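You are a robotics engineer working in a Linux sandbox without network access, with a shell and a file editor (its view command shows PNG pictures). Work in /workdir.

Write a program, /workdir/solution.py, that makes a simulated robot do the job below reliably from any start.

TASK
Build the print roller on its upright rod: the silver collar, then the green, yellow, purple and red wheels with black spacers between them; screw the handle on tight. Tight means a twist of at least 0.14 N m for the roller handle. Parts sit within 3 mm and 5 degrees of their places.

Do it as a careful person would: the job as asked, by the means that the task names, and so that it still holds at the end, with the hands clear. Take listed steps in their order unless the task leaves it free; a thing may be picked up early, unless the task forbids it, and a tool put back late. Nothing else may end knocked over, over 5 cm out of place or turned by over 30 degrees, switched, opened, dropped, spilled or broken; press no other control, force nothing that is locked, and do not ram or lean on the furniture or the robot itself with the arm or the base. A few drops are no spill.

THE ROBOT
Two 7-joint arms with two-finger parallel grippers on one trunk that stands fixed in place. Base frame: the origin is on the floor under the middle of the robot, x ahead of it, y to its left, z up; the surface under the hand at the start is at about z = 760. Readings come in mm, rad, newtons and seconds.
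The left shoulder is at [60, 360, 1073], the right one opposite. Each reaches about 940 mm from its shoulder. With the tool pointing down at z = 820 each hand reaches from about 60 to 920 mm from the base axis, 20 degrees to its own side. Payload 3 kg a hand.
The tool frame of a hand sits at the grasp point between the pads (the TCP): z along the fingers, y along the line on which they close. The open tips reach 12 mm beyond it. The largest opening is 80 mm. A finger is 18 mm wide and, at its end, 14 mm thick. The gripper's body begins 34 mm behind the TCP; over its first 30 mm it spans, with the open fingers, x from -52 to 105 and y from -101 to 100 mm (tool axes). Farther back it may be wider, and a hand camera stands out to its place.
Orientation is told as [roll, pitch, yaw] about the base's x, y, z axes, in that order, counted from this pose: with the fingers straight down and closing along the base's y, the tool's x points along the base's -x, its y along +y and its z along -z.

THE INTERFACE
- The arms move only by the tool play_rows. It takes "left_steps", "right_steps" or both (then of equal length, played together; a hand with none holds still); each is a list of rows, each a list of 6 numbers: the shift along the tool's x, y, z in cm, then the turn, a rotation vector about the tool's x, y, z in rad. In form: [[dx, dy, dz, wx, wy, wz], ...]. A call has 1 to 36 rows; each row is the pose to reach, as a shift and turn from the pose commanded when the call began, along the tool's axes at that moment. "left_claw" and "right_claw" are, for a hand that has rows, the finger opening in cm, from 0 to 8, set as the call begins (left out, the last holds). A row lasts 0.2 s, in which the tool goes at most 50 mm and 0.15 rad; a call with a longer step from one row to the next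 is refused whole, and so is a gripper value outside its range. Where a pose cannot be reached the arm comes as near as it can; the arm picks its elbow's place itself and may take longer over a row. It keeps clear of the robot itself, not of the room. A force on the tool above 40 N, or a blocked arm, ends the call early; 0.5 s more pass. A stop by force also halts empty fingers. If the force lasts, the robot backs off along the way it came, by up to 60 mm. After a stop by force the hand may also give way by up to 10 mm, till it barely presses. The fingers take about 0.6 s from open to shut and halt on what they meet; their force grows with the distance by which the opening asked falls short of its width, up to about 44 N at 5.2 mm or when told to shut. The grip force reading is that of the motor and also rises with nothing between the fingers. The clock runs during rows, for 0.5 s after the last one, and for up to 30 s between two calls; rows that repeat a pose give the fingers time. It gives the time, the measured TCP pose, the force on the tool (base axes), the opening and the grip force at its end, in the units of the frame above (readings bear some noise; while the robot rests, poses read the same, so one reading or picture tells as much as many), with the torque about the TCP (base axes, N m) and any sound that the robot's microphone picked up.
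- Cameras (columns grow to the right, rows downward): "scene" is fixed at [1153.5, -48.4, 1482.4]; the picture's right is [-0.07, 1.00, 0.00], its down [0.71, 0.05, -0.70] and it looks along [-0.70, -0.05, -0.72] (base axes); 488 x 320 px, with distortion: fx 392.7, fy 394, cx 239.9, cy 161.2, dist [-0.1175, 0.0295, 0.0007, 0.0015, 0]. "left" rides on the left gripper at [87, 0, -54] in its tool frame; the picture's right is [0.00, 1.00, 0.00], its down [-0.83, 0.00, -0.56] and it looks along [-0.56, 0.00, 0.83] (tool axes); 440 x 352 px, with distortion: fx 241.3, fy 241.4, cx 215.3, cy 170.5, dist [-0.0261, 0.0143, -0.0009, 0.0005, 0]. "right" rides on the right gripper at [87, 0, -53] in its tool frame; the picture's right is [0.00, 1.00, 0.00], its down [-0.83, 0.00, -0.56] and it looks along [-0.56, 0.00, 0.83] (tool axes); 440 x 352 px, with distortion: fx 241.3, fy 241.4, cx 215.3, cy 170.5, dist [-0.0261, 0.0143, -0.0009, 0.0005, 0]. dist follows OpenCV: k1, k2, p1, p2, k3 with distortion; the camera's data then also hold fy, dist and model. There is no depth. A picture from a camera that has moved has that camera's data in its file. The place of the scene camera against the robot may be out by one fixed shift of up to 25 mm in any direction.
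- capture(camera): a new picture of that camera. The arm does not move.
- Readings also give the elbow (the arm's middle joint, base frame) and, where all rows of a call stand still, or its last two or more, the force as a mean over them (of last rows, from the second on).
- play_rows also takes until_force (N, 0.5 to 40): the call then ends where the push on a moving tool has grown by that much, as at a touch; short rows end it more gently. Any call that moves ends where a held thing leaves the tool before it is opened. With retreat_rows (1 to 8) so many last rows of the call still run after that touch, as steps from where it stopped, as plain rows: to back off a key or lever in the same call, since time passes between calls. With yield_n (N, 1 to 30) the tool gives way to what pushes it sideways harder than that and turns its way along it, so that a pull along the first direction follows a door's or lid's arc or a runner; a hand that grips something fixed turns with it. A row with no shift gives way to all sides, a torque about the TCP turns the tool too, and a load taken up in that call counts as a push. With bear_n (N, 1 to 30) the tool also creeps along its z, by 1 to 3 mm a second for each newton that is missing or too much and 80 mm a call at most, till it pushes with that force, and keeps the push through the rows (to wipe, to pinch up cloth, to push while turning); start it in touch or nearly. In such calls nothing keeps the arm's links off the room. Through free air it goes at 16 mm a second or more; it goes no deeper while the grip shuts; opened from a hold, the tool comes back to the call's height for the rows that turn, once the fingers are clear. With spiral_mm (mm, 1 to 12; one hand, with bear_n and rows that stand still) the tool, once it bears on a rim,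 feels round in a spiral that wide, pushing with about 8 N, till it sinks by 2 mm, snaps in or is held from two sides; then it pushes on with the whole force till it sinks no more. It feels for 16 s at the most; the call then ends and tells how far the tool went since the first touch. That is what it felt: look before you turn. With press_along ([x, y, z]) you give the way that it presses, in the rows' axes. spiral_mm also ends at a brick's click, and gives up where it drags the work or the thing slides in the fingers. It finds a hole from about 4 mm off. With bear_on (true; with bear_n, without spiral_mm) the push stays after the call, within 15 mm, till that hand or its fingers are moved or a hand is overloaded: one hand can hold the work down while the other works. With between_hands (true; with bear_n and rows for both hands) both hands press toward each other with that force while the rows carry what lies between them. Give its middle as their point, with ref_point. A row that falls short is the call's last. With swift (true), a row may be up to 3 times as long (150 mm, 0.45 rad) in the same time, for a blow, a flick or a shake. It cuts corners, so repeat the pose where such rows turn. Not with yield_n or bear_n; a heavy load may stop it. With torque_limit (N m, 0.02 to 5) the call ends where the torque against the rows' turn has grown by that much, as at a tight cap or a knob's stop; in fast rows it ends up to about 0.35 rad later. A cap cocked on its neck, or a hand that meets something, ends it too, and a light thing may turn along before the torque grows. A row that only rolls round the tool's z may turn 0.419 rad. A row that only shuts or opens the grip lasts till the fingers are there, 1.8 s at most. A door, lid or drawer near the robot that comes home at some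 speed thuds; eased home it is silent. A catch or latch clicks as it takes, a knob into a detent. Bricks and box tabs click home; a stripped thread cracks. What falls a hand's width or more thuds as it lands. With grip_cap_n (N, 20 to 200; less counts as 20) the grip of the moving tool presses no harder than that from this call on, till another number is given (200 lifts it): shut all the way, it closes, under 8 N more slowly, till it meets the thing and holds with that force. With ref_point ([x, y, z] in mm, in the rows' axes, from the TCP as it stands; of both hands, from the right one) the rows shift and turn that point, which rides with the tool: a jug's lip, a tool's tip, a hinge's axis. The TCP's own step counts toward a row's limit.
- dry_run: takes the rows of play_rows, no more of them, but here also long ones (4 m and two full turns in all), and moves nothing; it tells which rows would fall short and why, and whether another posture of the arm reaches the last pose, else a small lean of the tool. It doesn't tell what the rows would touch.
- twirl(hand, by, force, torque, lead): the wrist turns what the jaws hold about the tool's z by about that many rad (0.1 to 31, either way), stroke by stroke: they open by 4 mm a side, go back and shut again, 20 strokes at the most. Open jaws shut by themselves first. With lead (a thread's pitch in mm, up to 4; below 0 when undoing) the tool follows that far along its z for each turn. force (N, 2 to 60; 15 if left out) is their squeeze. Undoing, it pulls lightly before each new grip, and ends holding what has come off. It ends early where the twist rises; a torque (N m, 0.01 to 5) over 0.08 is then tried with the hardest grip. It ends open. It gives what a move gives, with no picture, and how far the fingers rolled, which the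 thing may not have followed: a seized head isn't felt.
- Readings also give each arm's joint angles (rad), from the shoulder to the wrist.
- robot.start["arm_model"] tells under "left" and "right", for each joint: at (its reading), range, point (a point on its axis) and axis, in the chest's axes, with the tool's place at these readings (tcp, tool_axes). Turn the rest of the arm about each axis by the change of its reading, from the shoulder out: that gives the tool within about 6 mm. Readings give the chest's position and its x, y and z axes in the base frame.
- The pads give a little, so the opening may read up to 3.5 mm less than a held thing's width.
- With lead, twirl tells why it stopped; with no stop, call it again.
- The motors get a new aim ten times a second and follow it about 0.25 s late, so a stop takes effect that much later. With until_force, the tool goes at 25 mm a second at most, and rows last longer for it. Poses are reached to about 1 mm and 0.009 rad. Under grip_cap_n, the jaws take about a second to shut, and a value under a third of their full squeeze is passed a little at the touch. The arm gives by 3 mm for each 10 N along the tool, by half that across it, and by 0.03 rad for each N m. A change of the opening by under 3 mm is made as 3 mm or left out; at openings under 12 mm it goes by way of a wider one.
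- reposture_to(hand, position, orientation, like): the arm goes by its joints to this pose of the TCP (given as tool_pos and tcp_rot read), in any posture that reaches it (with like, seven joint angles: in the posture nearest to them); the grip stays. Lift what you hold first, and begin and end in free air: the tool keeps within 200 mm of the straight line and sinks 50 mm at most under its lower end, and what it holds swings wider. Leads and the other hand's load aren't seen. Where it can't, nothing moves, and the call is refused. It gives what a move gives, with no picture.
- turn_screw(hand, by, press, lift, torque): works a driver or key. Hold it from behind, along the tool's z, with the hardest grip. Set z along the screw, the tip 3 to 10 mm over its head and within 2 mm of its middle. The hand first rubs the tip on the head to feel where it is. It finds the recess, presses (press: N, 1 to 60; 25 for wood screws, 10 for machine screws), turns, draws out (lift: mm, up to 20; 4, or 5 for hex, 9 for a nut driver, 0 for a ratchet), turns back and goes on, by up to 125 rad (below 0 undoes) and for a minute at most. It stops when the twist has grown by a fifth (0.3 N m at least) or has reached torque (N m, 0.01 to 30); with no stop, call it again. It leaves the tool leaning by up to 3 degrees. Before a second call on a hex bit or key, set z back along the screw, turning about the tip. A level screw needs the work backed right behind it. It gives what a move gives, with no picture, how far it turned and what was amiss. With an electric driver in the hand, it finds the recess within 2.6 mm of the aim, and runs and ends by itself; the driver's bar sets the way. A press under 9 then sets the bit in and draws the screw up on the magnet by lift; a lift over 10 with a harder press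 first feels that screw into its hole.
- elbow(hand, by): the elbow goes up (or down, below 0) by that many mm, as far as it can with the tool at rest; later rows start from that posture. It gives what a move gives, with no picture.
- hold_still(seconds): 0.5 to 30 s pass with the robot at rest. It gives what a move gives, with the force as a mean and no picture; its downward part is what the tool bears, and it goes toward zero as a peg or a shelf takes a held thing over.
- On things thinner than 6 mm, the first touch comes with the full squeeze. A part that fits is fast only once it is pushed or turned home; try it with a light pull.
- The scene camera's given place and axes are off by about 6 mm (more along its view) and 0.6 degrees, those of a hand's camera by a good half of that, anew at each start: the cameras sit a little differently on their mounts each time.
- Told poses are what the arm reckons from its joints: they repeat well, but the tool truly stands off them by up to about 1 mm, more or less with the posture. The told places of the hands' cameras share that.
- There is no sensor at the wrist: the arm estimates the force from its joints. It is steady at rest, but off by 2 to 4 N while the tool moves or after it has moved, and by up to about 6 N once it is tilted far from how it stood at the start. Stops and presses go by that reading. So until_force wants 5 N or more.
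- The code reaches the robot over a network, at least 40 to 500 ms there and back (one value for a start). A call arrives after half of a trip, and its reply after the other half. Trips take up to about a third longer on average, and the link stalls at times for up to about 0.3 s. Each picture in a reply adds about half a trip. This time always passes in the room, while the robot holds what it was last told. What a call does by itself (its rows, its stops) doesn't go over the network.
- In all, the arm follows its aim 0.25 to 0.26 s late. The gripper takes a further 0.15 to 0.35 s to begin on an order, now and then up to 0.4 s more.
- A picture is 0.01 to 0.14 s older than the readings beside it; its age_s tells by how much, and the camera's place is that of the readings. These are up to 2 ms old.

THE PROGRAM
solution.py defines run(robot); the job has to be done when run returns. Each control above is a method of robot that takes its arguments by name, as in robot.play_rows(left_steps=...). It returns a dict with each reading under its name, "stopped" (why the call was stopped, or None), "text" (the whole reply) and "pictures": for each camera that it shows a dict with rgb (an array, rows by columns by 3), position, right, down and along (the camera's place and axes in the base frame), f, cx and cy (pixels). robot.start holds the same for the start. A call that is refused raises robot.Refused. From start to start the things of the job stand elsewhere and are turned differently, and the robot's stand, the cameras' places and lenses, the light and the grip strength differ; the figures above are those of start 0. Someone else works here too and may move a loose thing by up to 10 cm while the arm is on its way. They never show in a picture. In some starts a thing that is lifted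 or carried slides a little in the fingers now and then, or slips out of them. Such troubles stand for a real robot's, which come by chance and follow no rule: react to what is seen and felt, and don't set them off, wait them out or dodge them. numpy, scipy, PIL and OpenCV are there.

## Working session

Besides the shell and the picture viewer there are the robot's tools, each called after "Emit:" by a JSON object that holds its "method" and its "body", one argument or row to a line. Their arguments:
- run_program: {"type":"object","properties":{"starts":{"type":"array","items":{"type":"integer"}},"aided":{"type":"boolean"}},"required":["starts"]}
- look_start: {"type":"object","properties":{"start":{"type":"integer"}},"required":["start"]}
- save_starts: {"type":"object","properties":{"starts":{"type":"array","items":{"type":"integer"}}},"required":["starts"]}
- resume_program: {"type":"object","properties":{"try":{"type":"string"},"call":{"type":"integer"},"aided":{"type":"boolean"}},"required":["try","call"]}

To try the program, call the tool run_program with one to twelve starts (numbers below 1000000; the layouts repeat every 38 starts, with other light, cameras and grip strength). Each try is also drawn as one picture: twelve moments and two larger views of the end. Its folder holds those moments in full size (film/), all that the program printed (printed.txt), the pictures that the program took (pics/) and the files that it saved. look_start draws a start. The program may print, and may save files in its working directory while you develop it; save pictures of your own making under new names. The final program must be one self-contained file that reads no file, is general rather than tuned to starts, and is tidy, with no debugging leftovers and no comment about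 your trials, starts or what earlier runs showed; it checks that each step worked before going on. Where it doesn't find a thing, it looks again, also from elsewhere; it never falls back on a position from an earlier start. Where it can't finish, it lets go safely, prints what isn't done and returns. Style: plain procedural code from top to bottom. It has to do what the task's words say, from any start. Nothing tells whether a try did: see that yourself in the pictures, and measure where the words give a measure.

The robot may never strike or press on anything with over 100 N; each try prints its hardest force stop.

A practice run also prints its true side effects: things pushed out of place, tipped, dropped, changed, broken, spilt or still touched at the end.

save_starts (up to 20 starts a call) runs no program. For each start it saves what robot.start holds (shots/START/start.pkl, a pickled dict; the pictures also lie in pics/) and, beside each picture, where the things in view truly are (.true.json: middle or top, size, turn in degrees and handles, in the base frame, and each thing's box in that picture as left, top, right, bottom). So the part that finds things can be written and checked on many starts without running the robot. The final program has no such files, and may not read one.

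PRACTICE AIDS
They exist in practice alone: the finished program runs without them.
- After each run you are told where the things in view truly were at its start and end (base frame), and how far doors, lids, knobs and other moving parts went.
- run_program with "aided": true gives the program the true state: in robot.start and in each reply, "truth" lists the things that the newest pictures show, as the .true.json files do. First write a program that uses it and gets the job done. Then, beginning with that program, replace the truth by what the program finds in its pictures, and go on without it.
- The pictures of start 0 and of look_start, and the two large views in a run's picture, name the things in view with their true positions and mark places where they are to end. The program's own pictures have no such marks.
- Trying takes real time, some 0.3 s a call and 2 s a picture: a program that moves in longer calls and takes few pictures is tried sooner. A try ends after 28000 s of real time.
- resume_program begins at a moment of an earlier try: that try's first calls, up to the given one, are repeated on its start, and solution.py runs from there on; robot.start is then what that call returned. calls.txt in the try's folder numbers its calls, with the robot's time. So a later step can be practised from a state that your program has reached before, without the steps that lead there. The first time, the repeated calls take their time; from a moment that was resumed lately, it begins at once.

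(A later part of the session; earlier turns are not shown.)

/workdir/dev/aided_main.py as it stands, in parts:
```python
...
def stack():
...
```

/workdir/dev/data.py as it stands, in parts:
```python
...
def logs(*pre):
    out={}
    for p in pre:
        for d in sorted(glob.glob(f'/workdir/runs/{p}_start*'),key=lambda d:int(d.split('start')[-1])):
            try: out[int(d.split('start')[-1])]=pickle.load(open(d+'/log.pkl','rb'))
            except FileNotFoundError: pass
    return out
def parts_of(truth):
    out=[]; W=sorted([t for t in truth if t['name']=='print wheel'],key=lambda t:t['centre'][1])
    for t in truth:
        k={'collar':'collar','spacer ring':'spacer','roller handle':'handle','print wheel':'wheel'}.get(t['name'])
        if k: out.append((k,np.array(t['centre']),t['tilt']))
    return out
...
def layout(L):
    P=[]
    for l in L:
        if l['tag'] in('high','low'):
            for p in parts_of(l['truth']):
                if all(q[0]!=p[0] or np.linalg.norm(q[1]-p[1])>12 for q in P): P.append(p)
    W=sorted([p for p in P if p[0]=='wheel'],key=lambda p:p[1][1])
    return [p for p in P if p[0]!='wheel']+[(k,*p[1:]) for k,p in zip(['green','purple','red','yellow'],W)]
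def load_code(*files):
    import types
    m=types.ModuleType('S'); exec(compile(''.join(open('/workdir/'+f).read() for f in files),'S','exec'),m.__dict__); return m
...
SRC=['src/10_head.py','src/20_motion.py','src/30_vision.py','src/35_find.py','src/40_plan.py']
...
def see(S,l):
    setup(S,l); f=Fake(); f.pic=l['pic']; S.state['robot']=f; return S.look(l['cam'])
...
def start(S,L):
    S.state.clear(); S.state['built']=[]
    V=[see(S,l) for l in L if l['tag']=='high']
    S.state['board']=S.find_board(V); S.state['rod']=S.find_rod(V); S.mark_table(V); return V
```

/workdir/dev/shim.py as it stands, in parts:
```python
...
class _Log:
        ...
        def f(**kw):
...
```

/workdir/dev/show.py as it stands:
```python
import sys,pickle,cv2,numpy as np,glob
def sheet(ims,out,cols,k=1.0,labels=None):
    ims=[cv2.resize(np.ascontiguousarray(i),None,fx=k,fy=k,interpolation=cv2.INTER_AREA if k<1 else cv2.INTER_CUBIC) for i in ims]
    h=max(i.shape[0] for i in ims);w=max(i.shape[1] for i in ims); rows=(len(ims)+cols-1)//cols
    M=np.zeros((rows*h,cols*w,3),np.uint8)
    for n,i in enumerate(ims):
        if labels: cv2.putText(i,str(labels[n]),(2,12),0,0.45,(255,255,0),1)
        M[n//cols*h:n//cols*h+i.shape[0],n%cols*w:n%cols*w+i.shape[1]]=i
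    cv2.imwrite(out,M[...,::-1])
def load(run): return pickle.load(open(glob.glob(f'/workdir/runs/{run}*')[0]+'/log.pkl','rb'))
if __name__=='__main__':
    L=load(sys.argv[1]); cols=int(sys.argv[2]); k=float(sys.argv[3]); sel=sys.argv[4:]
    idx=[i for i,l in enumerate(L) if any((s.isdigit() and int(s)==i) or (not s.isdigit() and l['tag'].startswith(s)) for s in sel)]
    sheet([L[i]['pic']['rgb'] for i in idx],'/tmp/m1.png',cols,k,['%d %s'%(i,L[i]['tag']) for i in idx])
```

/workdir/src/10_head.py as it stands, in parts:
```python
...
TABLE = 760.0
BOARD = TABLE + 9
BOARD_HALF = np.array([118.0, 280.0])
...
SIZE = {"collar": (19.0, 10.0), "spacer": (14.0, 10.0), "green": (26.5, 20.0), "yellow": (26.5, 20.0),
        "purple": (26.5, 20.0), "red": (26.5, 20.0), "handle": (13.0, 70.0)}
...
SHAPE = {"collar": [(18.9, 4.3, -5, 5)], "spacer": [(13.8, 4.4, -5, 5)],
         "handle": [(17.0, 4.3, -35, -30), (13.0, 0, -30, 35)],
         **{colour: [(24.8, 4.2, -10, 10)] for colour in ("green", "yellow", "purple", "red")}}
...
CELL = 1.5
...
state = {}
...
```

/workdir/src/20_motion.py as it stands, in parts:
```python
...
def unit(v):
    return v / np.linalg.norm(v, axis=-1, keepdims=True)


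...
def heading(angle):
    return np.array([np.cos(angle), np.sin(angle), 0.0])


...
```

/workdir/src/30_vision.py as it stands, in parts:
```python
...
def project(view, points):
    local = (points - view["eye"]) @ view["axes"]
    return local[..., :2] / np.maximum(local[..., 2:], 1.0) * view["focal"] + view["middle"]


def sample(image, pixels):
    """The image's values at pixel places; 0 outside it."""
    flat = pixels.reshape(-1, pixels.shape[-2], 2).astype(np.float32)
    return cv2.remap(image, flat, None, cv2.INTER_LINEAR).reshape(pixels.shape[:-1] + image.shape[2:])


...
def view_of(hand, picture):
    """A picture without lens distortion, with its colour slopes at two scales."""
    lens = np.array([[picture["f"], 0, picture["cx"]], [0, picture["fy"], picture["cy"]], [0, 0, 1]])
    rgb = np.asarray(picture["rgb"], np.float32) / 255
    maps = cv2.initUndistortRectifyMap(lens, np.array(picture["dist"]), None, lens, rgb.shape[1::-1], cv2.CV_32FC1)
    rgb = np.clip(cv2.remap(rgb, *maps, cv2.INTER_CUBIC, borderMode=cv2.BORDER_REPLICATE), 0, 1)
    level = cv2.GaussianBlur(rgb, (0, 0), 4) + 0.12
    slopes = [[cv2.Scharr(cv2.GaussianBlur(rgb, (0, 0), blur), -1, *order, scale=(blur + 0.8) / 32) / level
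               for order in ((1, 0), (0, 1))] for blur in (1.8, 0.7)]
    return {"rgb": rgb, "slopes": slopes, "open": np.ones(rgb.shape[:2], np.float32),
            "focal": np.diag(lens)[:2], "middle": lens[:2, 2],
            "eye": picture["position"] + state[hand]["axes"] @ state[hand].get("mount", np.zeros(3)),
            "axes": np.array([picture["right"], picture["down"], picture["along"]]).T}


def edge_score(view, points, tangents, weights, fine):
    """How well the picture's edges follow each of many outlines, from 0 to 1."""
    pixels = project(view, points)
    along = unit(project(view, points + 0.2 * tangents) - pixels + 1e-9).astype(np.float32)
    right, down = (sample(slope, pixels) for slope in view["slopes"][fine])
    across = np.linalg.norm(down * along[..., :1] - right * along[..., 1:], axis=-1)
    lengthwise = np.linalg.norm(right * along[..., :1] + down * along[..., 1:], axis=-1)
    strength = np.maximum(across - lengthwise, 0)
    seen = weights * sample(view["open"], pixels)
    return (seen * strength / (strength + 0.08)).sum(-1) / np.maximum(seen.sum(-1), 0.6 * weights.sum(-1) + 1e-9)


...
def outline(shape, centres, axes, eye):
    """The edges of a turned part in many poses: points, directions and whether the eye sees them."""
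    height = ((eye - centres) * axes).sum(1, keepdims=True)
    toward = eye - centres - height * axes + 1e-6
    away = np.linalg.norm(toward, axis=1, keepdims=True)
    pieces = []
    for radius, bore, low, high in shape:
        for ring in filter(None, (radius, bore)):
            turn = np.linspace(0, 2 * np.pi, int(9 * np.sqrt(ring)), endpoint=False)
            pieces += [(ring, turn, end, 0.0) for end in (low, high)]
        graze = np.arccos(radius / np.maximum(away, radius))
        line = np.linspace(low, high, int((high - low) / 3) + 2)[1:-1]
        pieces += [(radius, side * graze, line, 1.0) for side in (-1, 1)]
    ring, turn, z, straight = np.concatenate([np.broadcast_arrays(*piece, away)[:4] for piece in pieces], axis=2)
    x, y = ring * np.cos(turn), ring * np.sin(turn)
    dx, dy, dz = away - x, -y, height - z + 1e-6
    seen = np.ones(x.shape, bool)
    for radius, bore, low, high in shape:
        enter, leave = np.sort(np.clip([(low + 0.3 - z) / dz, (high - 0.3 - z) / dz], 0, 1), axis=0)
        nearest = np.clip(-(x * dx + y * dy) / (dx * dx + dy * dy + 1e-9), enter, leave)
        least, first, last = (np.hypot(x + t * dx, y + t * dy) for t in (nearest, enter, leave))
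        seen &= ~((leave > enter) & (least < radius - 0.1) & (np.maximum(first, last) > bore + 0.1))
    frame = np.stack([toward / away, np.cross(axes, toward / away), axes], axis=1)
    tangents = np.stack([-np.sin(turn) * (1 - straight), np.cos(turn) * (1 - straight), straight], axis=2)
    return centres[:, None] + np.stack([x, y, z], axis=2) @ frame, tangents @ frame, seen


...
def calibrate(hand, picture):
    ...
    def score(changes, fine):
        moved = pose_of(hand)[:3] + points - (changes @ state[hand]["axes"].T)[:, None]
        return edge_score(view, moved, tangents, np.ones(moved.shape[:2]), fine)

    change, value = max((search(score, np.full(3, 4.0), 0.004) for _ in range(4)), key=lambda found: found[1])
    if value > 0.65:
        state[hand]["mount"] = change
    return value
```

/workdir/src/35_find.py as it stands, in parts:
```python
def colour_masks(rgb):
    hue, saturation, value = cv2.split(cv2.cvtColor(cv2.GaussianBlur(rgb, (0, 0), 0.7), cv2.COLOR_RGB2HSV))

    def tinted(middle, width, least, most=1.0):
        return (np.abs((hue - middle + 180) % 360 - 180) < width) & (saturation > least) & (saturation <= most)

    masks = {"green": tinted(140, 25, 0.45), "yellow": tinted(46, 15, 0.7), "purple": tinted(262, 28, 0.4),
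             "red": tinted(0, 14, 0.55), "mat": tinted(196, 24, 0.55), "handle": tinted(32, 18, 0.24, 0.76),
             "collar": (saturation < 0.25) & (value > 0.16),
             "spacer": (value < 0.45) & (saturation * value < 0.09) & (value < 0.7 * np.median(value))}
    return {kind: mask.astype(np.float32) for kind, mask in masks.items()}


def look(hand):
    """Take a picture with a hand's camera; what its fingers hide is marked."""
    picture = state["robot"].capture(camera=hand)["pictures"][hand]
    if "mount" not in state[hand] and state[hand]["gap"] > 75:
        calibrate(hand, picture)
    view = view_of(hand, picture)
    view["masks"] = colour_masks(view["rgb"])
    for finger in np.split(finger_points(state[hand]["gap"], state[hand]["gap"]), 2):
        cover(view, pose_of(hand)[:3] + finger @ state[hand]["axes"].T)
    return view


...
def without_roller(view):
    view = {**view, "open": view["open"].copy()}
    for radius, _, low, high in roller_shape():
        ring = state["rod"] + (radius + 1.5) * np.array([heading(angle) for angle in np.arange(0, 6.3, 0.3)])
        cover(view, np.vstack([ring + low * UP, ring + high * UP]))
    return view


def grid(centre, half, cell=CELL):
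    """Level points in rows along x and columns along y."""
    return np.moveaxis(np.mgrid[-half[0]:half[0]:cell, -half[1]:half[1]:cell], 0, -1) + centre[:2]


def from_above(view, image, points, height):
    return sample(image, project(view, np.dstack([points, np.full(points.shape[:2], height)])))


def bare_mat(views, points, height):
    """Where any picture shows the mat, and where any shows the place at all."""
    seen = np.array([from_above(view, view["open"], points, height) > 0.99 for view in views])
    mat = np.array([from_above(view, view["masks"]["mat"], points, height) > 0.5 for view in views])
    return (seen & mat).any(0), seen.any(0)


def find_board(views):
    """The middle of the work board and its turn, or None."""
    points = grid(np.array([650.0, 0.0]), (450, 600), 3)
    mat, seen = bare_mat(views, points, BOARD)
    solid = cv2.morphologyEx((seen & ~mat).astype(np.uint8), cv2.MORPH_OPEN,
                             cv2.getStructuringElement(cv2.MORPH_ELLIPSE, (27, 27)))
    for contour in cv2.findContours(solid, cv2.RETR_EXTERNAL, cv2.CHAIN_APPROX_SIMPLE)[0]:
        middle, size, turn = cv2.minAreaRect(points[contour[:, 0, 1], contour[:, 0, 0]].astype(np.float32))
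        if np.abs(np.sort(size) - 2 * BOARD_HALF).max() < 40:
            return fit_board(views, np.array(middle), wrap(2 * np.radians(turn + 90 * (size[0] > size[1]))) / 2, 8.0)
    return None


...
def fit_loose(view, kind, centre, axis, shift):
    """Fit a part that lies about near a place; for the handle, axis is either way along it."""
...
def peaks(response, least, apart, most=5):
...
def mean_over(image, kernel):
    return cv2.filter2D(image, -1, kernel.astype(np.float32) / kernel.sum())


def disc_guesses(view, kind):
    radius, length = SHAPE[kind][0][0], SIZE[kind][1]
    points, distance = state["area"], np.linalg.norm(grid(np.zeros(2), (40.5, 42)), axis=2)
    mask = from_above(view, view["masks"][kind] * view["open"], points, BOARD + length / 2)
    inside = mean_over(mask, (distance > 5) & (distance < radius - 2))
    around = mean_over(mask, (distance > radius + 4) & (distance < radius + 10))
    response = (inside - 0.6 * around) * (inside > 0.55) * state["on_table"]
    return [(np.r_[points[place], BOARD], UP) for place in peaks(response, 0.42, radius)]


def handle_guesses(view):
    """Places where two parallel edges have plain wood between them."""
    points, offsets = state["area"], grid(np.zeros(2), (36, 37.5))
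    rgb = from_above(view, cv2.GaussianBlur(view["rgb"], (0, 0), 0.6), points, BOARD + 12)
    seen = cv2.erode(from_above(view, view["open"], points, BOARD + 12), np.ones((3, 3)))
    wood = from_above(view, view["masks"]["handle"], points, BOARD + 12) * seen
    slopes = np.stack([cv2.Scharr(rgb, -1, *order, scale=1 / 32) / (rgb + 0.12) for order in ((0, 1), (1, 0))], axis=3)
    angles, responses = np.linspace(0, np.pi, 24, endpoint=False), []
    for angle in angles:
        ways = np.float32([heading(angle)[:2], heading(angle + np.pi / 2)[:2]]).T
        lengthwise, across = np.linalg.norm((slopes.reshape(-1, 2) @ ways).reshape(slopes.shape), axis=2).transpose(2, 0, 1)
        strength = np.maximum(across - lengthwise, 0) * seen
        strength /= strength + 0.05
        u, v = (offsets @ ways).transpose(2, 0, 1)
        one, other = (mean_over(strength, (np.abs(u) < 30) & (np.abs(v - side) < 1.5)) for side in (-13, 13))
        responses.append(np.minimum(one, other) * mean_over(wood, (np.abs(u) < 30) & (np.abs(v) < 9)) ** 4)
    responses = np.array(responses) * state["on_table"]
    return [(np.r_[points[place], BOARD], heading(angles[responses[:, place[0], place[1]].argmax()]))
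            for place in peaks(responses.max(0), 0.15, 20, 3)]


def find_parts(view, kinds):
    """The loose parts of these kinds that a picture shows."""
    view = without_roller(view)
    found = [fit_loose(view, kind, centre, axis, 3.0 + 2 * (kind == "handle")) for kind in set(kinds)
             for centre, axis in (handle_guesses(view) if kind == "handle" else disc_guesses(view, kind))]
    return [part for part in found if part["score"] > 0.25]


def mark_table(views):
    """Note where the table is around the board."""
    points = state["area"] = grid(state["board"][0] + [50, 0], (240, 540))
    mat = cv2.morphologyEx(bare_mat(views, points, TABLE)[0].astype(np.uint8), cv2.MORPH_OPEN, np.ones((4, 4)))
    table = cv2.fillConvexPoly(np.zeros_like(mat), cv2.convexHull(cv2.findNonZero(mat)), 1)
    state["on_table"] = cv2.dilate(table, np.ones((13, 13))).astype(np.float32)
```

View /tmp/m1.png

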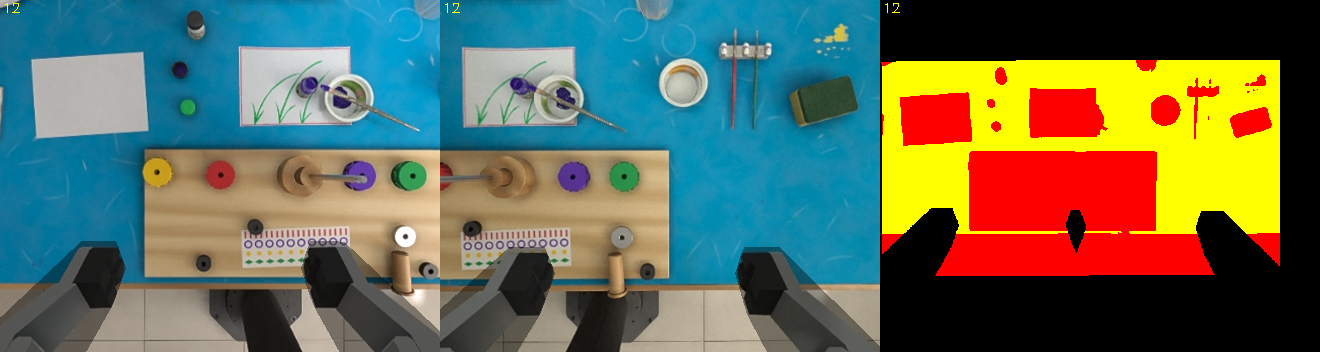

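```bash
cd /workdir; python3 - <<'EOF'
s=open('/workdir/src/35_find.py').read()
s=s.replace('''def find_board(views):''','''def table_top(mat):
    """The outline of the mat, filled."""
    mat = cv2.morphologyEx(mat.astype(np.uint8), cv2.MORPH_OPEN, np.ones((4, 4)))
    return cv2.fillConvexPoly(np.zeros_like(mat), cv2.convexHull(cv2.findNonZero(mat)), 1) if mat.any() else mat


def find_board(views):''')
s=s.replace("cv2.morphologyEx((seen & ~mat).astype(np.uint8), cv2.MORPH_OPEN,","cv2.morphologyEx(table_top(mat) * (seen & ~mat), cv2.MORPH_OPEN,")
s=s.replace('''    mat = cv2.morphologyEx(bare_mat(views, points, TABLE)[0].astype(np.uint8), cv2.MORPH_OPEN, np.ones((4, 4)))
    table = cv2.fillConvexPoly(np.zeros_like(mat), cv2.convexHull(cv2.findNonZero(mat)), 1)
    state["on_table"] = cv2.dilate(table, np.ones((13, 13))).astype(np.float32)
''','''    state["on_table"] = cv2.dilate(table_top(bare_mat(views, points, TABLE)[0]), np.ones((13, 13)))
''')
s=s.replace('''def disc_guesses(view, kind):
    radius, length = SHAPE[kind][0][0], SIZE[kind][1]
    points, distance = state["area"], np.linalg.norm(grid(np.zeros(2), (40.5, 42)), axis=2)
''','''def area_seen(view):
    """The part of the work area that a picture shows, and where in it the table is."""
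    left, top, width, height = cv2.boundingRect((from_above(view, view["open"], state["area"], BOARD) > 0) * state["on_table"])
    window = np.s_[top:top + height + 1, left:left + width + 1]
    return state["area"][window], state["on_table"][window]


def offsets_within(distance):
    return grid(np.zeros(2), [CELL * (distance // CELL + 0.5)] * 2) + CELL / 2


def disc_guesses(view, kind, points, on_table):
    radius, length = SHAPE[kind][0][0], SIZE[kind][1]
    distance = np.linalg.norm(offsets_within(radius + 10), axis=2)
''').replace('(inside > 0.55) * state["on_table"]','(inside > 0.55) * on_table')
s=s.replace('def handle_guesses(view):','def handle_guesses(view, points, on_table):').replace('''    points, offsets = state["area"], grid(np.zeros(2), (36, 37.5))
''','')
s=s.replace('''    slopes = np.stack([cv2.Scharr(rgb, -1, *order, scale=1 / 32) / (rgb + 0.12) for order in ((0, 1), (1, 0))], axis=3)
''','''    dx, dy = (cv2.Scharr(rgb, -1, *order, scale=1 / 32) / (rgb + 0.12) for order in ((0, 1), (1, 0)))
    xx, xy, yy = ((a * b).sum(2) for a, b in ((dx, dx), (dx, dy), (dy, dy)))
''').replace('''        ways = np.float32([heading(angle)[:2], heading(angle + np.pi / 2)[:2]]).T
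        lengthwise, across = np.linalg.norm((slopes.reshape(-1, 2) @ ways).reshape(slopes.shape), axis=2).transpose(2, 0, 1)
        strength = np.maximum(across - lengthwise, 0) * seen
        strength /= strength + 0.05
        u, v = (offsets @ ways).transpose(2, 0, 1)
''','''        cos, sin = np.float32(heading(angle)[:2])
        lengthwise = np.abs(cos * cos * xx + 2 * cos * sin * xy + sin * sin * yy)
        strength = np.maximum(np.sqrt(np.abs(xx + yy - lengthwise)) - np.sqrt(lengthwise), 0) * seen
        strength /= strength + 0.05
        u, v = (offsets_within(33) @ way for way in ([cos, sin], [-sin, cos]))
''').replace('np.array(responses) * state["on_table"]','np.array(responses) * on_table')
s=s.replace('''    view = without_roller(view)
    found''','''    view = without_roller(view)
    area = area_seen(view)
    found''').replace("handle_guesses(view) if","handle_guesses(view, *area) if").replace("disc_guesses(view, kind))","disc_guesses(view, kind, *area))")
open('/workdir/src/35_find.py','w').write(s)
s=open('/workdir/src/30_vision.py').read()
s=s.replace('''        enter, leave = np.sort(np.clip([(low + 0.3 - z) / dz, (high - 0.3 - z) / dz], 0, 1), axis=0)
        nearest = np.clip(-(x * dx + y * dy) / (dx * dx + dy * dy + 1e-9), enter, leave)
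        least, first, last = (np.hypot(x + t * dx, y + t * dy) for t in (nearest, enter, leave))
        seen &= ~((leave > enter) & (least < radius - 0.1) & (np.maximum(first, last) > bore + 0.1))
''','''        ends = [np.clip((end - z) / dz, 0, 1) for end in (low + 0.3, high - 0.3)]
        nearest = np.clip(closest, np.minimum(*ends), np.maximum(*ends))
        least, first, last = ((x + t * dx) ** 2 + (y + t * dy) ** 2 for t in (nearest, *ends))
        seen &= (ends[0] == ends[1]) | (least > (radius - 0.1) ** 2) | (np.maximum(first, last) < (bore + 0.1) ** 2)
''').replace("    seen = np.ones(x.shape, bool)\n","    closest, seen = -(x * dx + y * dy) / (dx * dx + dy * dy + 1e-9), np.ones(x.shape, bool)\n")
s=s.replace("for piece in pieces], axis=2)\n","for piece in pieces], axis=2,\n                                             dtype=np.float32)\n").replace("dx, dy, dz = away - x, -y, height - z + 1e-6","dx, dy, dz = np.float32(away) - x, -y, np.float32(height) - z + 1e-6")
s=s.replace('''    local = (points - view["eye"]) @ view["axes"]
    return local[..., :2] / np.maximum(local[..., 2:], 1.0) * view["focal"] + view["middle"]
''','''    local = np.float32((points - view["eye"]) @ view["lens"])
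    return local[..., :2] / np.maximum(local[..., 2:], 1.0)
''').replace('''            "focal": np.diag(lens)[:2], "middle": lens[:2, 2],
''','').replace('''"axes": np.array([picture["right"], picture["down"], picture["along"]]).T}''','''"lens": (lens @ [picture["right"], picture["down"], picture["along"]]).T}''')
s=s.replace('''    along = unit(project(view, points + 0.2 * tangents) - pixels + 1e-9).astype(np.float32)
    right, down = (sample(slope, pixels) for slope in view["slopes"][fine])
    across = np.linalg.norm(down * along[..., :1] - right * along[..., 1:], axis=-1)
    lengthwise = np.linalg.norm(right * along[..., :1] + down * along[..., 1:], axis=-1)
    strength = np.maximum(across - lengthwise, 0)
''','''    du, dv = np.moveaxis(project(view, points + 0.2 * tangents) - pixels, -1, 0)[..., None]
    right, down = (sample(slope, pixels) for slope in view["slopes"][fine])
    across, lengthwise = (np.sqrt(np.einsum("...c,...c", slope, slope))
                          for slope in (down * du - right * dv, right * du + down * dv))
    strength = np.maximum(across - lengthwise, 0) / (np.hypot(du, dv)[..., 0] + 1e-6)
''')
open('/workdir/src/30_vision.py','w').write(s)
EOF
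time python3 /tmp/det.py
```

```text
1 board [ 0.8 -0.1] -0.29 rod [ 0.9 -0.2] 0.45 t 10 | best true: c0.76/4 s0.81/7 s0.79/5 s0.77/4 h0.00/0 g0.79/3 p0.75/4 r0.75/5 y0.76/4 | false: s0.56 r0.43 c0.37 c0.37 c0.35
2 board [-0.9  1.8] 0.07 rod [-1.   1.6] 0.48 t 10 | best true: c0.81/4 s0.82/4 s0.73/9 s0.77/3 h0.00/0 g0.77/4 p0.78/5 r0.75/5 y0.76/3 | false: s0.42 c0.36 c0.36 c0.34 c0.34
3 board [0.7 1.2] 0.04 rod [1.9 2.9] 0.49 t 10 | best true: c0.73/4 s0.75/5 s0.76/7 s0.81/5 h0.69/2 g0.80/4 p0.78/5 r0.77/5 y0.75/4 | false: s0.39 c0.38 c0.38 c0.37 h0.36
9 board [1.8 0.1] -0.10 rod [2.3 0.3] 0.49 t 10 | best true: c0.84/4 s0.79/5 s0.73/3 s0.66/2 h0.00/0 g0.79/4 p0.76/5 r0.74/5 y0.73/3 | false: c0.42 y0.40 c0.39 r0.39 h0.38
0 board [ 0.8 -0.8] 0.05 rod [0.9 0.4] 0.50 t 10 | best true: c0.78/4 s0.81/5 s0.65/5 s0.75/4 h0.57/3 g0.79/4 p0.73/4 r0.76/5 y0.73/5 | false: h0.45 h0.39 c0.35 c0.35 c0.35
4 board [ 0.3 -0.4] 0.14 rod [0.1 0.1] 0.48 t 9 | best true: c0.72/3 s0.76/5 s0.77/3 s0.82/5 h0.00/0 g0.79/3 p0.80/5 r0.75/5 y0.76/3 | false: c0.43 c0.40 c0.39 g0.37 c0.35
6 board [-0.4  0.6] -0.10 rod [-0.2  0.8] 0.45 t 9 | best true: c0.64/3 s0.78/4 s0.76/6 s0.79/5 h0.00/0 g0.75/3 p0.76/4 r0.75/5 y0.70/4 | false: c0.44 c0.37 c0.37 c0.35 c0.34
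7 board [-0.2  0.4] -0.21 rod [0.1 0.4] 0.45 t 10 | best true: c0.74/4 s0.81/5 s0.77/3 s0.74/5 h0.62/3 g0.80/4 p0.80/5 r0.77/5 y0.73/3 | false: c0.52 h0.51 c0.50 s0.49 c0.45
10 board [1.8 0.8] -0.06 rod [1.4 0.9] 0.42 t 9 | best true: c0.78/3 s0.79/5 s0.71/3 s0.75/4 h0.00/0 g0.77/3 p0.76/4 r0.75/5 y0.77/4 | false: s0.38 c0.38 c0.37 c0.34 c0.34
12 board [0.1 0.2] -0.01 rod [ 0.2 -0.1] 0.50 t 9 | best true: c0.76/5 s0.80/5 s0.76/3 s0.79/4 h0.54/3 g0.83/5 p0.76/5 r0.78/4 y0.76/3 | false: h0.50 c0.37 r0.35 c0.35 c0.35
14 board [ 0.1 -0.1] 0.02 rod [-0.2 -1.6] 0.42 t 10 | best true: c0.74/5 s0.74/8 s0.74/4 s0.64/4 h0.41/1 g0.79/5 p0.73/5 r0.75/5 y0.72/3 | false: c0.41 c0.39 c0.38 r0.38 c0.36
16 board [1.3 1. ] -0.47 rod [0.8 0.2] 0.47 t 10 | best true: c0.70/5 s0.84/6 s0.77/5 s0.83/5 h0.00/0 g0.82/5 p0.80/5 r0.73/5 y0.73/3 | false: h0.44 c0.43 c0.43 c0.39 c0.38
18 board [1.7 0.3] -0.04 rod [3.  3.3] 0.45 t 10 | best true: c0.69/3 s0.74/4 s0.80/6 s0.80/5 h0.63/2 g0.80/3 p0.76/4 r0.76/5 y0.78/3 | false: s0.57 h0.56 c0.37 c0.34 c0.32
19 board [-1.6 -0.4] 0.07 rod [-1.4 -0.1] 0.51 t 10 | best true: c0.79/4 s0.75/7 s0.74/5 s0.75/4 h0.57/1 g0.79/4 p0.78/5 r0.75/5 y0.74/3 | false: h0.58 s0.54 c0.39 r0.39 c0.38
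22 board [-0.4 -1.6] 0.25 rod [-0.5 -1.4] 0.45 t 10 | best true: c0.73/5 s0.78/6 s0.76/6 s0.57/4 h0.00/0 g0.77/5 p0.78/5 r0.75/5 y0.74/3 | false: h0.49 h0.47 h0.47 c0.38 h0.38
24 board [ 0.3 -2.4] -0.01 rod [ 0.4 -0.6] 0.39 t 10 | best true: c0.77/5 s0.78/5 s0.76/5 s0.78/6 h0.49/2 g0.80/5 p0.74/5 r0.74/4 y0.74/3 | false: s0.69 c0.60 c0.40 c0.39 c0.37
real	1m19.935s
user	2m36.338s
sys	0m0.887s
```

```bash
cd /workdir; cat > /tmp/hv.py <<'EOF'
import sys,time; sys.path.insert(0,'/workdir/dev')
from data import *
import cv2
S=load_code(*SRC); D=logs('016','017'); ims=[];lab=[]
for s,L in D.items():
    start(S,L); c=[p for p in layout(L) if p[0]=='handle'][0][1]
    V=[see(S,l) for l in L if l['tag']=='low']; v=min(V,key=lambda v:np.linalg.norm(v['eye']-c))
    G=S.handle_guesses(S.without_roller(v),*S.area_seen(v))
    ims.append((S.from_above(v,v['rgb'],S.grid(c,(55,55),0.5),783)*255).astype(np.uint8)); lab.append('%d %s'%(s,[int(np.linalg.norm((g[0]-c)[:2])) for g in G]))
    l=[l for l in L if l['tag']=='pre handle'][0]; v=see(S,l)
    ims.append((S.from_above(v,v['rgb'],S.grid(c,(55,55),0.5),783)*255).astype(np.uint8)); lab.append('')
sheet(ims,'/tmp/m1.png',8,1,lab)
EOF
python3 /tmp/hv.py
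```

```text
(no output)
```

View /tmp/m1.png

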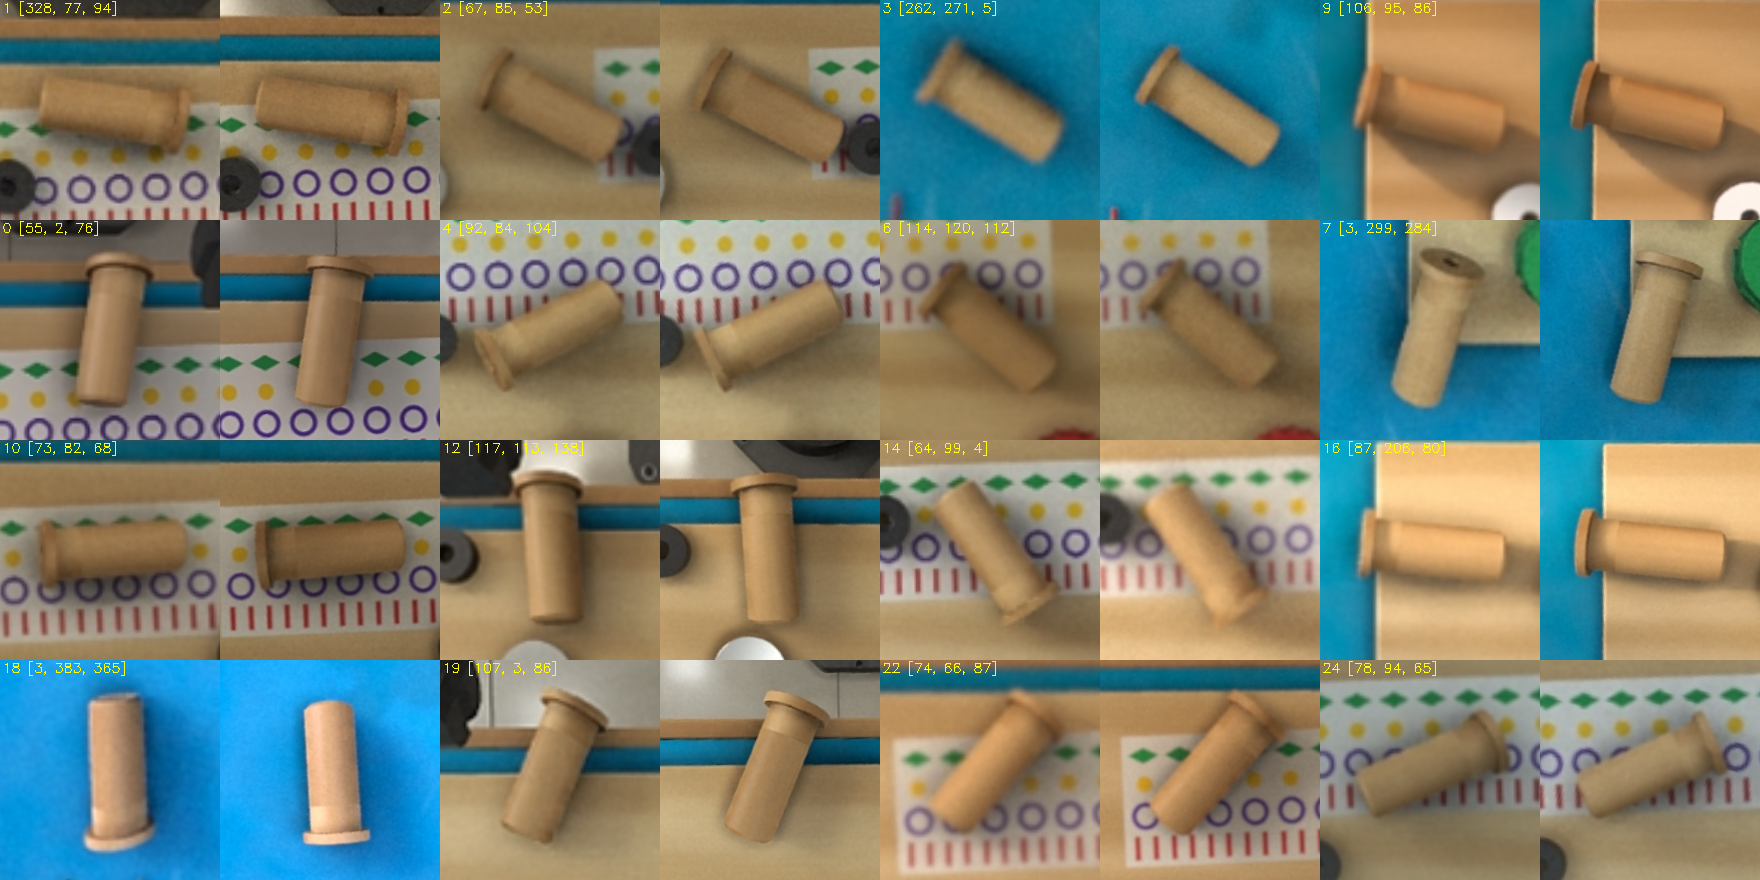

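```bash
cd /workdir; cat > /tmp/hv.py <<'EOF'
import sys,time; sys.path.insert(0,'/workdir/dev')
from data import *
import cv2
S=load_code(*SRC); D=logs('016','017'); ims=[];lab=[]
for s,L in D.items():
    if s in(0,3,7,18): continue
    start(S,L); c=[p for p in layout(L) if p[0]=='handle'][0][1]
    V=[see(S,l) for l in L if l['tag']=='low']; v=min(V,key=lambda v:np.linalg.norm(v['eye']-c))
    g=cv2.GaussianBlur(v['rgb'],(0,0),1.5)+0.01; o=np.log(g[...,0]/g[...,1]); m=np.median(o[v['masks']['handle']>0])
    im=np.repeat(np.clip(90+(o-m)*1000,0,255).astype(np.uint8)[...,None],3,2)
    for c_,a in S.handle_guesses(S.without_roller(v),*S.area_seen(v)): cv2.line(im,*S.project(v,np.array([c_-30*a,c_+30*a])).astype(int),(255,0,0),1)
    ims.append(im[40:270]); lab.append(s)
sheet(ims,'/tmp/m1.png',4,1,lab)
EOF
python3 /tmp/hv.py
```

```text
(no output)
```

View /tmp/m1.png

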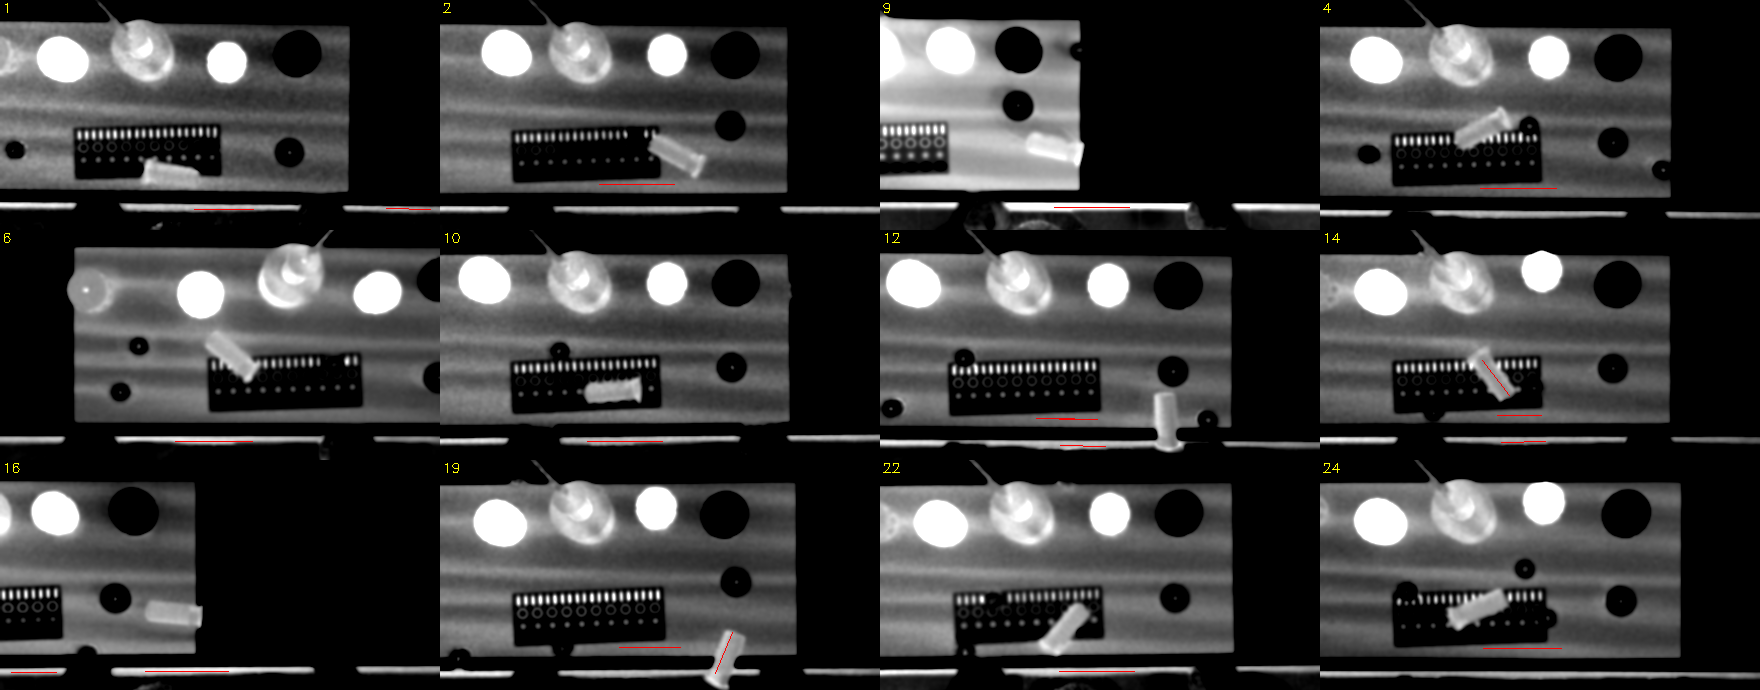

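```bash
cd /workdir; python3 - <<'EOF'
s=open('/workdir/src/35_find.py').read()
a=s.index('def handle_guesses'); b=s.index('def find_parts')
s=s[:a]+'''def handle_guesses(view, points, on_table):
    """Places and directions of bars of redder wood."""
    tint = from_above(view, view["tint"] * view["open"], points, BOARD + 12)
    angles, responses = np.linspace(0, np.pi, 18, endpoint=False), []
    for angle in angles:
        u, v = (offsets_within(52) @ heading(angle + turn)[:2] for turn in (0, np.pi / 2))
        halves = [mean_over(tint, (np.abs(u - side) < 15) & (np.abs(v) < 10)) for side in (-15, 15)]
        sides = mean_over(tint, (np.abs(u) < 30) & (np.abs(np.abs(v) - 21) < 4))
        ends = mean_over(tint, (np.abs(np.abs(u) - 45) < 5) & (np.abs(v) < 10))
        responses.append(np.minimum(*halves) - np.maximum(sides, ends))
    responses = np.array(responses) * on_table
    return [(np.r_[points[place], BOARD], heading(angles[responses[:, place[0], place[1]].argmax()]))
            for place in peaks(responses.max(0), 0.02, 45, 3)]


'''+s[b:]
s=s.replace('"handle": tinted(32, 18, 0.24, 0.76)','"wood": tinted(32, 18, 0.24, 0.76)')
s=s.replace('''    view["masks"] = colour_masks(view["rgb"])
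''','''    view["masks"] = colour_masks(view["rgb"])
''').replace('''state[hand]["axes"].T)
    return view
''','''state[hand]["axes"].T)
    if "board" in state:
        mark_handle_wood(view)
    return view


def mark_handle_wood(view):
    """The handle's wood is a little redder than the board's."""
    rgb, wood = cv2.GaussianBlur(view["rgb"], (0, 0), 1.2) + 0.01, view["masks"]["wood"]
    redness, points = np.log(rgb[..., 0] / rgb[..., 1]), grid(state["board"][0], BOARD_HALF, 4)
    on_board = from_above(view, redness, points, BOARD)[from_above(view, wood * view["open"], points, BOARD) > 0.9]
    plain = np.median(on_board) if len(on_board) > 300 else 0.1
    view["tint"] = np.where(wood, np.clip(redness - plain, -0.02, 0.12), -0.02).astype(np.float32)
    view["masks"]["handle"] = np.float32(view["tint"] > 0.025)
''')
open('/workdir/src/35_find.py','w').write(s)
s=open('/workdir/src/30_vision.py').read()
s=s.replace('''    slopes = [[cv2.Scharr(cv2.GaussianBlur(rgb, (0, 0), blur), -1, *order, scale=(blur + 0.8) / 32) / level
               for order in ((1, 0), (0, 1))] for blur in (1.8, 0.7)]
''','''    channels = np.float32([[1, 0, 0, 2.5], [0, 1, 0, -2.5], [0, 0, 1, 0]])
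    slopes = [[cv2.Scharr(cv2.GaussianBlur(rgb, (0, 0), blur), -1, *order, scale=(blur + 0.8) / 32) / level @ channels
               for order in ((1, 0), (0, 1))] for blur in (1.8, 0.7)]
''')
open('/workdir/src/30_vision.py','w').write(s)
EOF
time python3 /tmp/det.py | cut -d'|' -f1- | sed 's/board.*t [0-9]* |//'
```

```text
1  best true: c0.77/4 s0.81/6 s0.80/5 s0.81/4 h0.56/2 g0.88/4 p0.77/4 r0.87/5 y0.76/4 | false: h0.49 s0.48 c0.43 c0.43 c0.41
2  best true: c0.82/4 s0.82/4 s0.72/9 s0.80/3 h0.52/5 g0.87/4 p0.79/5 r0.86/5 y0.76/3 | false: c0.42 s0.41 c0.41 c0.40 c0.38
3  best true: c0.76/4 s0.77/5 s0.76/7 s0.81/5 h0.52/3 g0.86/4 p0.80/5 r0.87/5 y0.75/4 | false: c0.48 c0.45 s0.44 c0.42 c0.41
9  best true: c0.84/4 s0.79/5 s0.78/3 s0.72/3 h0.61/2 g0.88/5 p0.78/5 r0.85/5 y0.73/3 | false: c0.49 r0.45 c0.44 c0.42 c0.42
0  best true: c0.79/4 s0.81/5 s0.68/5 s0.78/4 h0.58/2 g0.89/4 p0.75/4 r0.86/5 y0.72/5 | false: c0.46 c0.42 c0.42 h0.41 c0.40
4  best true: c0.76/3 s0.76/5 s0.79/3 s0.82/5 h0.52/4 g0.89/5 p0.81/5 r0.85/5 y0.76/3 | false: c0.46 c0.46 c0.45 c0.45 c0.41
6  best true: c0.69/3 s0.78/4 s0.76/6 s0.79/5 h0.49/4 g0.86/3 p0.78/4 r0.86/5 y0.70/4 | false: c0.45 c0.44 c0.41 c0.40 c0.40
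7  best true: c0.75/4 s0.81/5 s0.79/3 s0.73/6 h0.68/3 g0.88/4 p0.81/5 r0.88/5 y0.73/3 | false: c0.56 c0.51 s0.48 c0.46 c0.46
10  best true: c0.79/3 s0.79/5 s0.75/3 s0.76/4 h0.62/5 g0.88/4 p0.77/4 r0.86/5 y0.79/4 | false: c0.49 s0.46 c0.44 c0.42 c0.42
12  best true: c0.78/5 s0.80/5 s0.75/3 s0.80/4 h0.50/3 g0.89/5 p0.78/5 r0.86/4 y0.76/3 | false: h0.48 c0.45 c0.44 r0.44 c0.39
14  best true: c0.77/5 s0.75/7 s0.75/4 s0.67/4 h0.39/5 g0.88/5 p0.78/5 r0.85/5 y0.72/3 | false: c0.46 r0.46 c0.44 c0.44 r0.42
16  best true: c0.74/5 s0.84/6 s0.76/5 s0.83/5 h0.51/2 g0.88/5 p0.81/5 r0.85/5 y0.75/3 | false: c0.47 c0.46 c0.45 c0.45 c0.44
18  best true: c0.74/3 s0.79/4 s0.80/5 s0.80/5 h0.64/2 g0.89/3 p0.78/4 r0.87/5 y0.80/3 | false: c0.45 c0.39 c0.39 c0.35 y0.32
19  best true: c0.80/4 s0.74/6 s0.75/5 s0.81/4 h0.58/4 g0.88/4 p0.79/5 r0.86/5 y0.76/3 | false: s0.53 c0.45 c0.43 c0.43 c0.42
22  best true: c0.76/5 s0.78/7 s0.77/6 s0.62/4 h0.59/4 g0.87/5 p0.79/5 r0.85/5 y0.74/3 | false: c0.47 c0.43 h0.43 c0.42 c0.39
24  best true: c0.79/5 s0.76/5 s0.77/5 s0.78/7 h0.53/4 g0.88/5 p0.77/5 r0.85/4 y0.74/3 | false: c0.59 c0.45 c0.44 c0.41 h0.40
real	1m8.694s
user	2m15.106s
sys	0m0.688s
```

```bash
cd /workdir; cat >> dev/data.py <<'EOF'
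def crop(S,v,f,half=48,out=190):
    import cv2
    u=S.project(v,f['centre']); r=half*241/np.linalg.norm(v['eye']-f['centre']); k=out/2/r
    M=np.float32([[k,0,out/2-k*u[0]],[0,k,out/2-k*u[1]]])
    im=(np.clip(cv2.warpAffine(v['rgb']*(0.6+0.4*v['open'][...,None]),M,(out,out),flags=cv2.INTER_CUBIC),0,1)*255).astype(np.uint8)
    P,t,w=S.outline(f.get('shape') or S.SHAPE[f['kind']],f['centre'][None],f['axis'][None],v['eye'])
    for q in (S.project(v,P[w])-u)*k+out/2: cv2.circle(im,(int(round(q[0])),int(round(q[1]))),0,(255,0,255),-1); 
    return im
EOF
cat > /tmp/hv.py <<'EOF'
import sys,time; sys.path.insert(0,'/workdir/dev')
from data import *
S=load_code(*SRC); D=logs('016','017'); R=pickle.load(open('/tmp/det.pkl','rb')); ims=[];lab=[]; fi=[];fl=[]
F=sorted([r for _,rows,_ in R for r in rows if r[4]>=7],key=lambda r:-r[3]['score']-0.1*(r[3]['kind']!='collar'))[:8]
for (msg,rows,P),(s,L) in zip(R,D.items()):
    start(S,L); r=max([r for r in rows if r[3]['kind']=='handle' and r[4]<7],key=lambda r:r[3]['score'])
    ims.append(crop(S,see(S,L[r[1]]),r[3],out=220)); lab.append('%d %s %.2f e%.1f'%(s,r[2],r[3]['score'],r[4]))
    l=[l for l in L if l['tag']=='pre handle'][0]; v=see(S,l); f=S.fit_loose(S.without_roller(v),'handle',r[3]['centre'],r[3]['axis'],3.)
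    c=[p for p in parts_of(l['truth']) if p[0]=='handle'][0]
    ims.append(crop(S,v,f,out=220)); lab.append('%.2f %s %.0f/%.0f'%(f['score'],(f['centre']-c[1]).round().astype(int),np.degrees(np.arccos(f['axis'][2])),c[2]))
    for q in F:
        if q[0]==s: fi.append(crop(S,see(S,L[q[1]]),q[3],out=220)); fl.append('%d %s %s %.2f'%(s,q[2],q[3]['kind'],q[3]['score']))
sheet(ims+fi,'/tmp/m1.png',8,1,lab+fl)
EOF
python3 /tmp/hv.py
```

```text
(no output)
```

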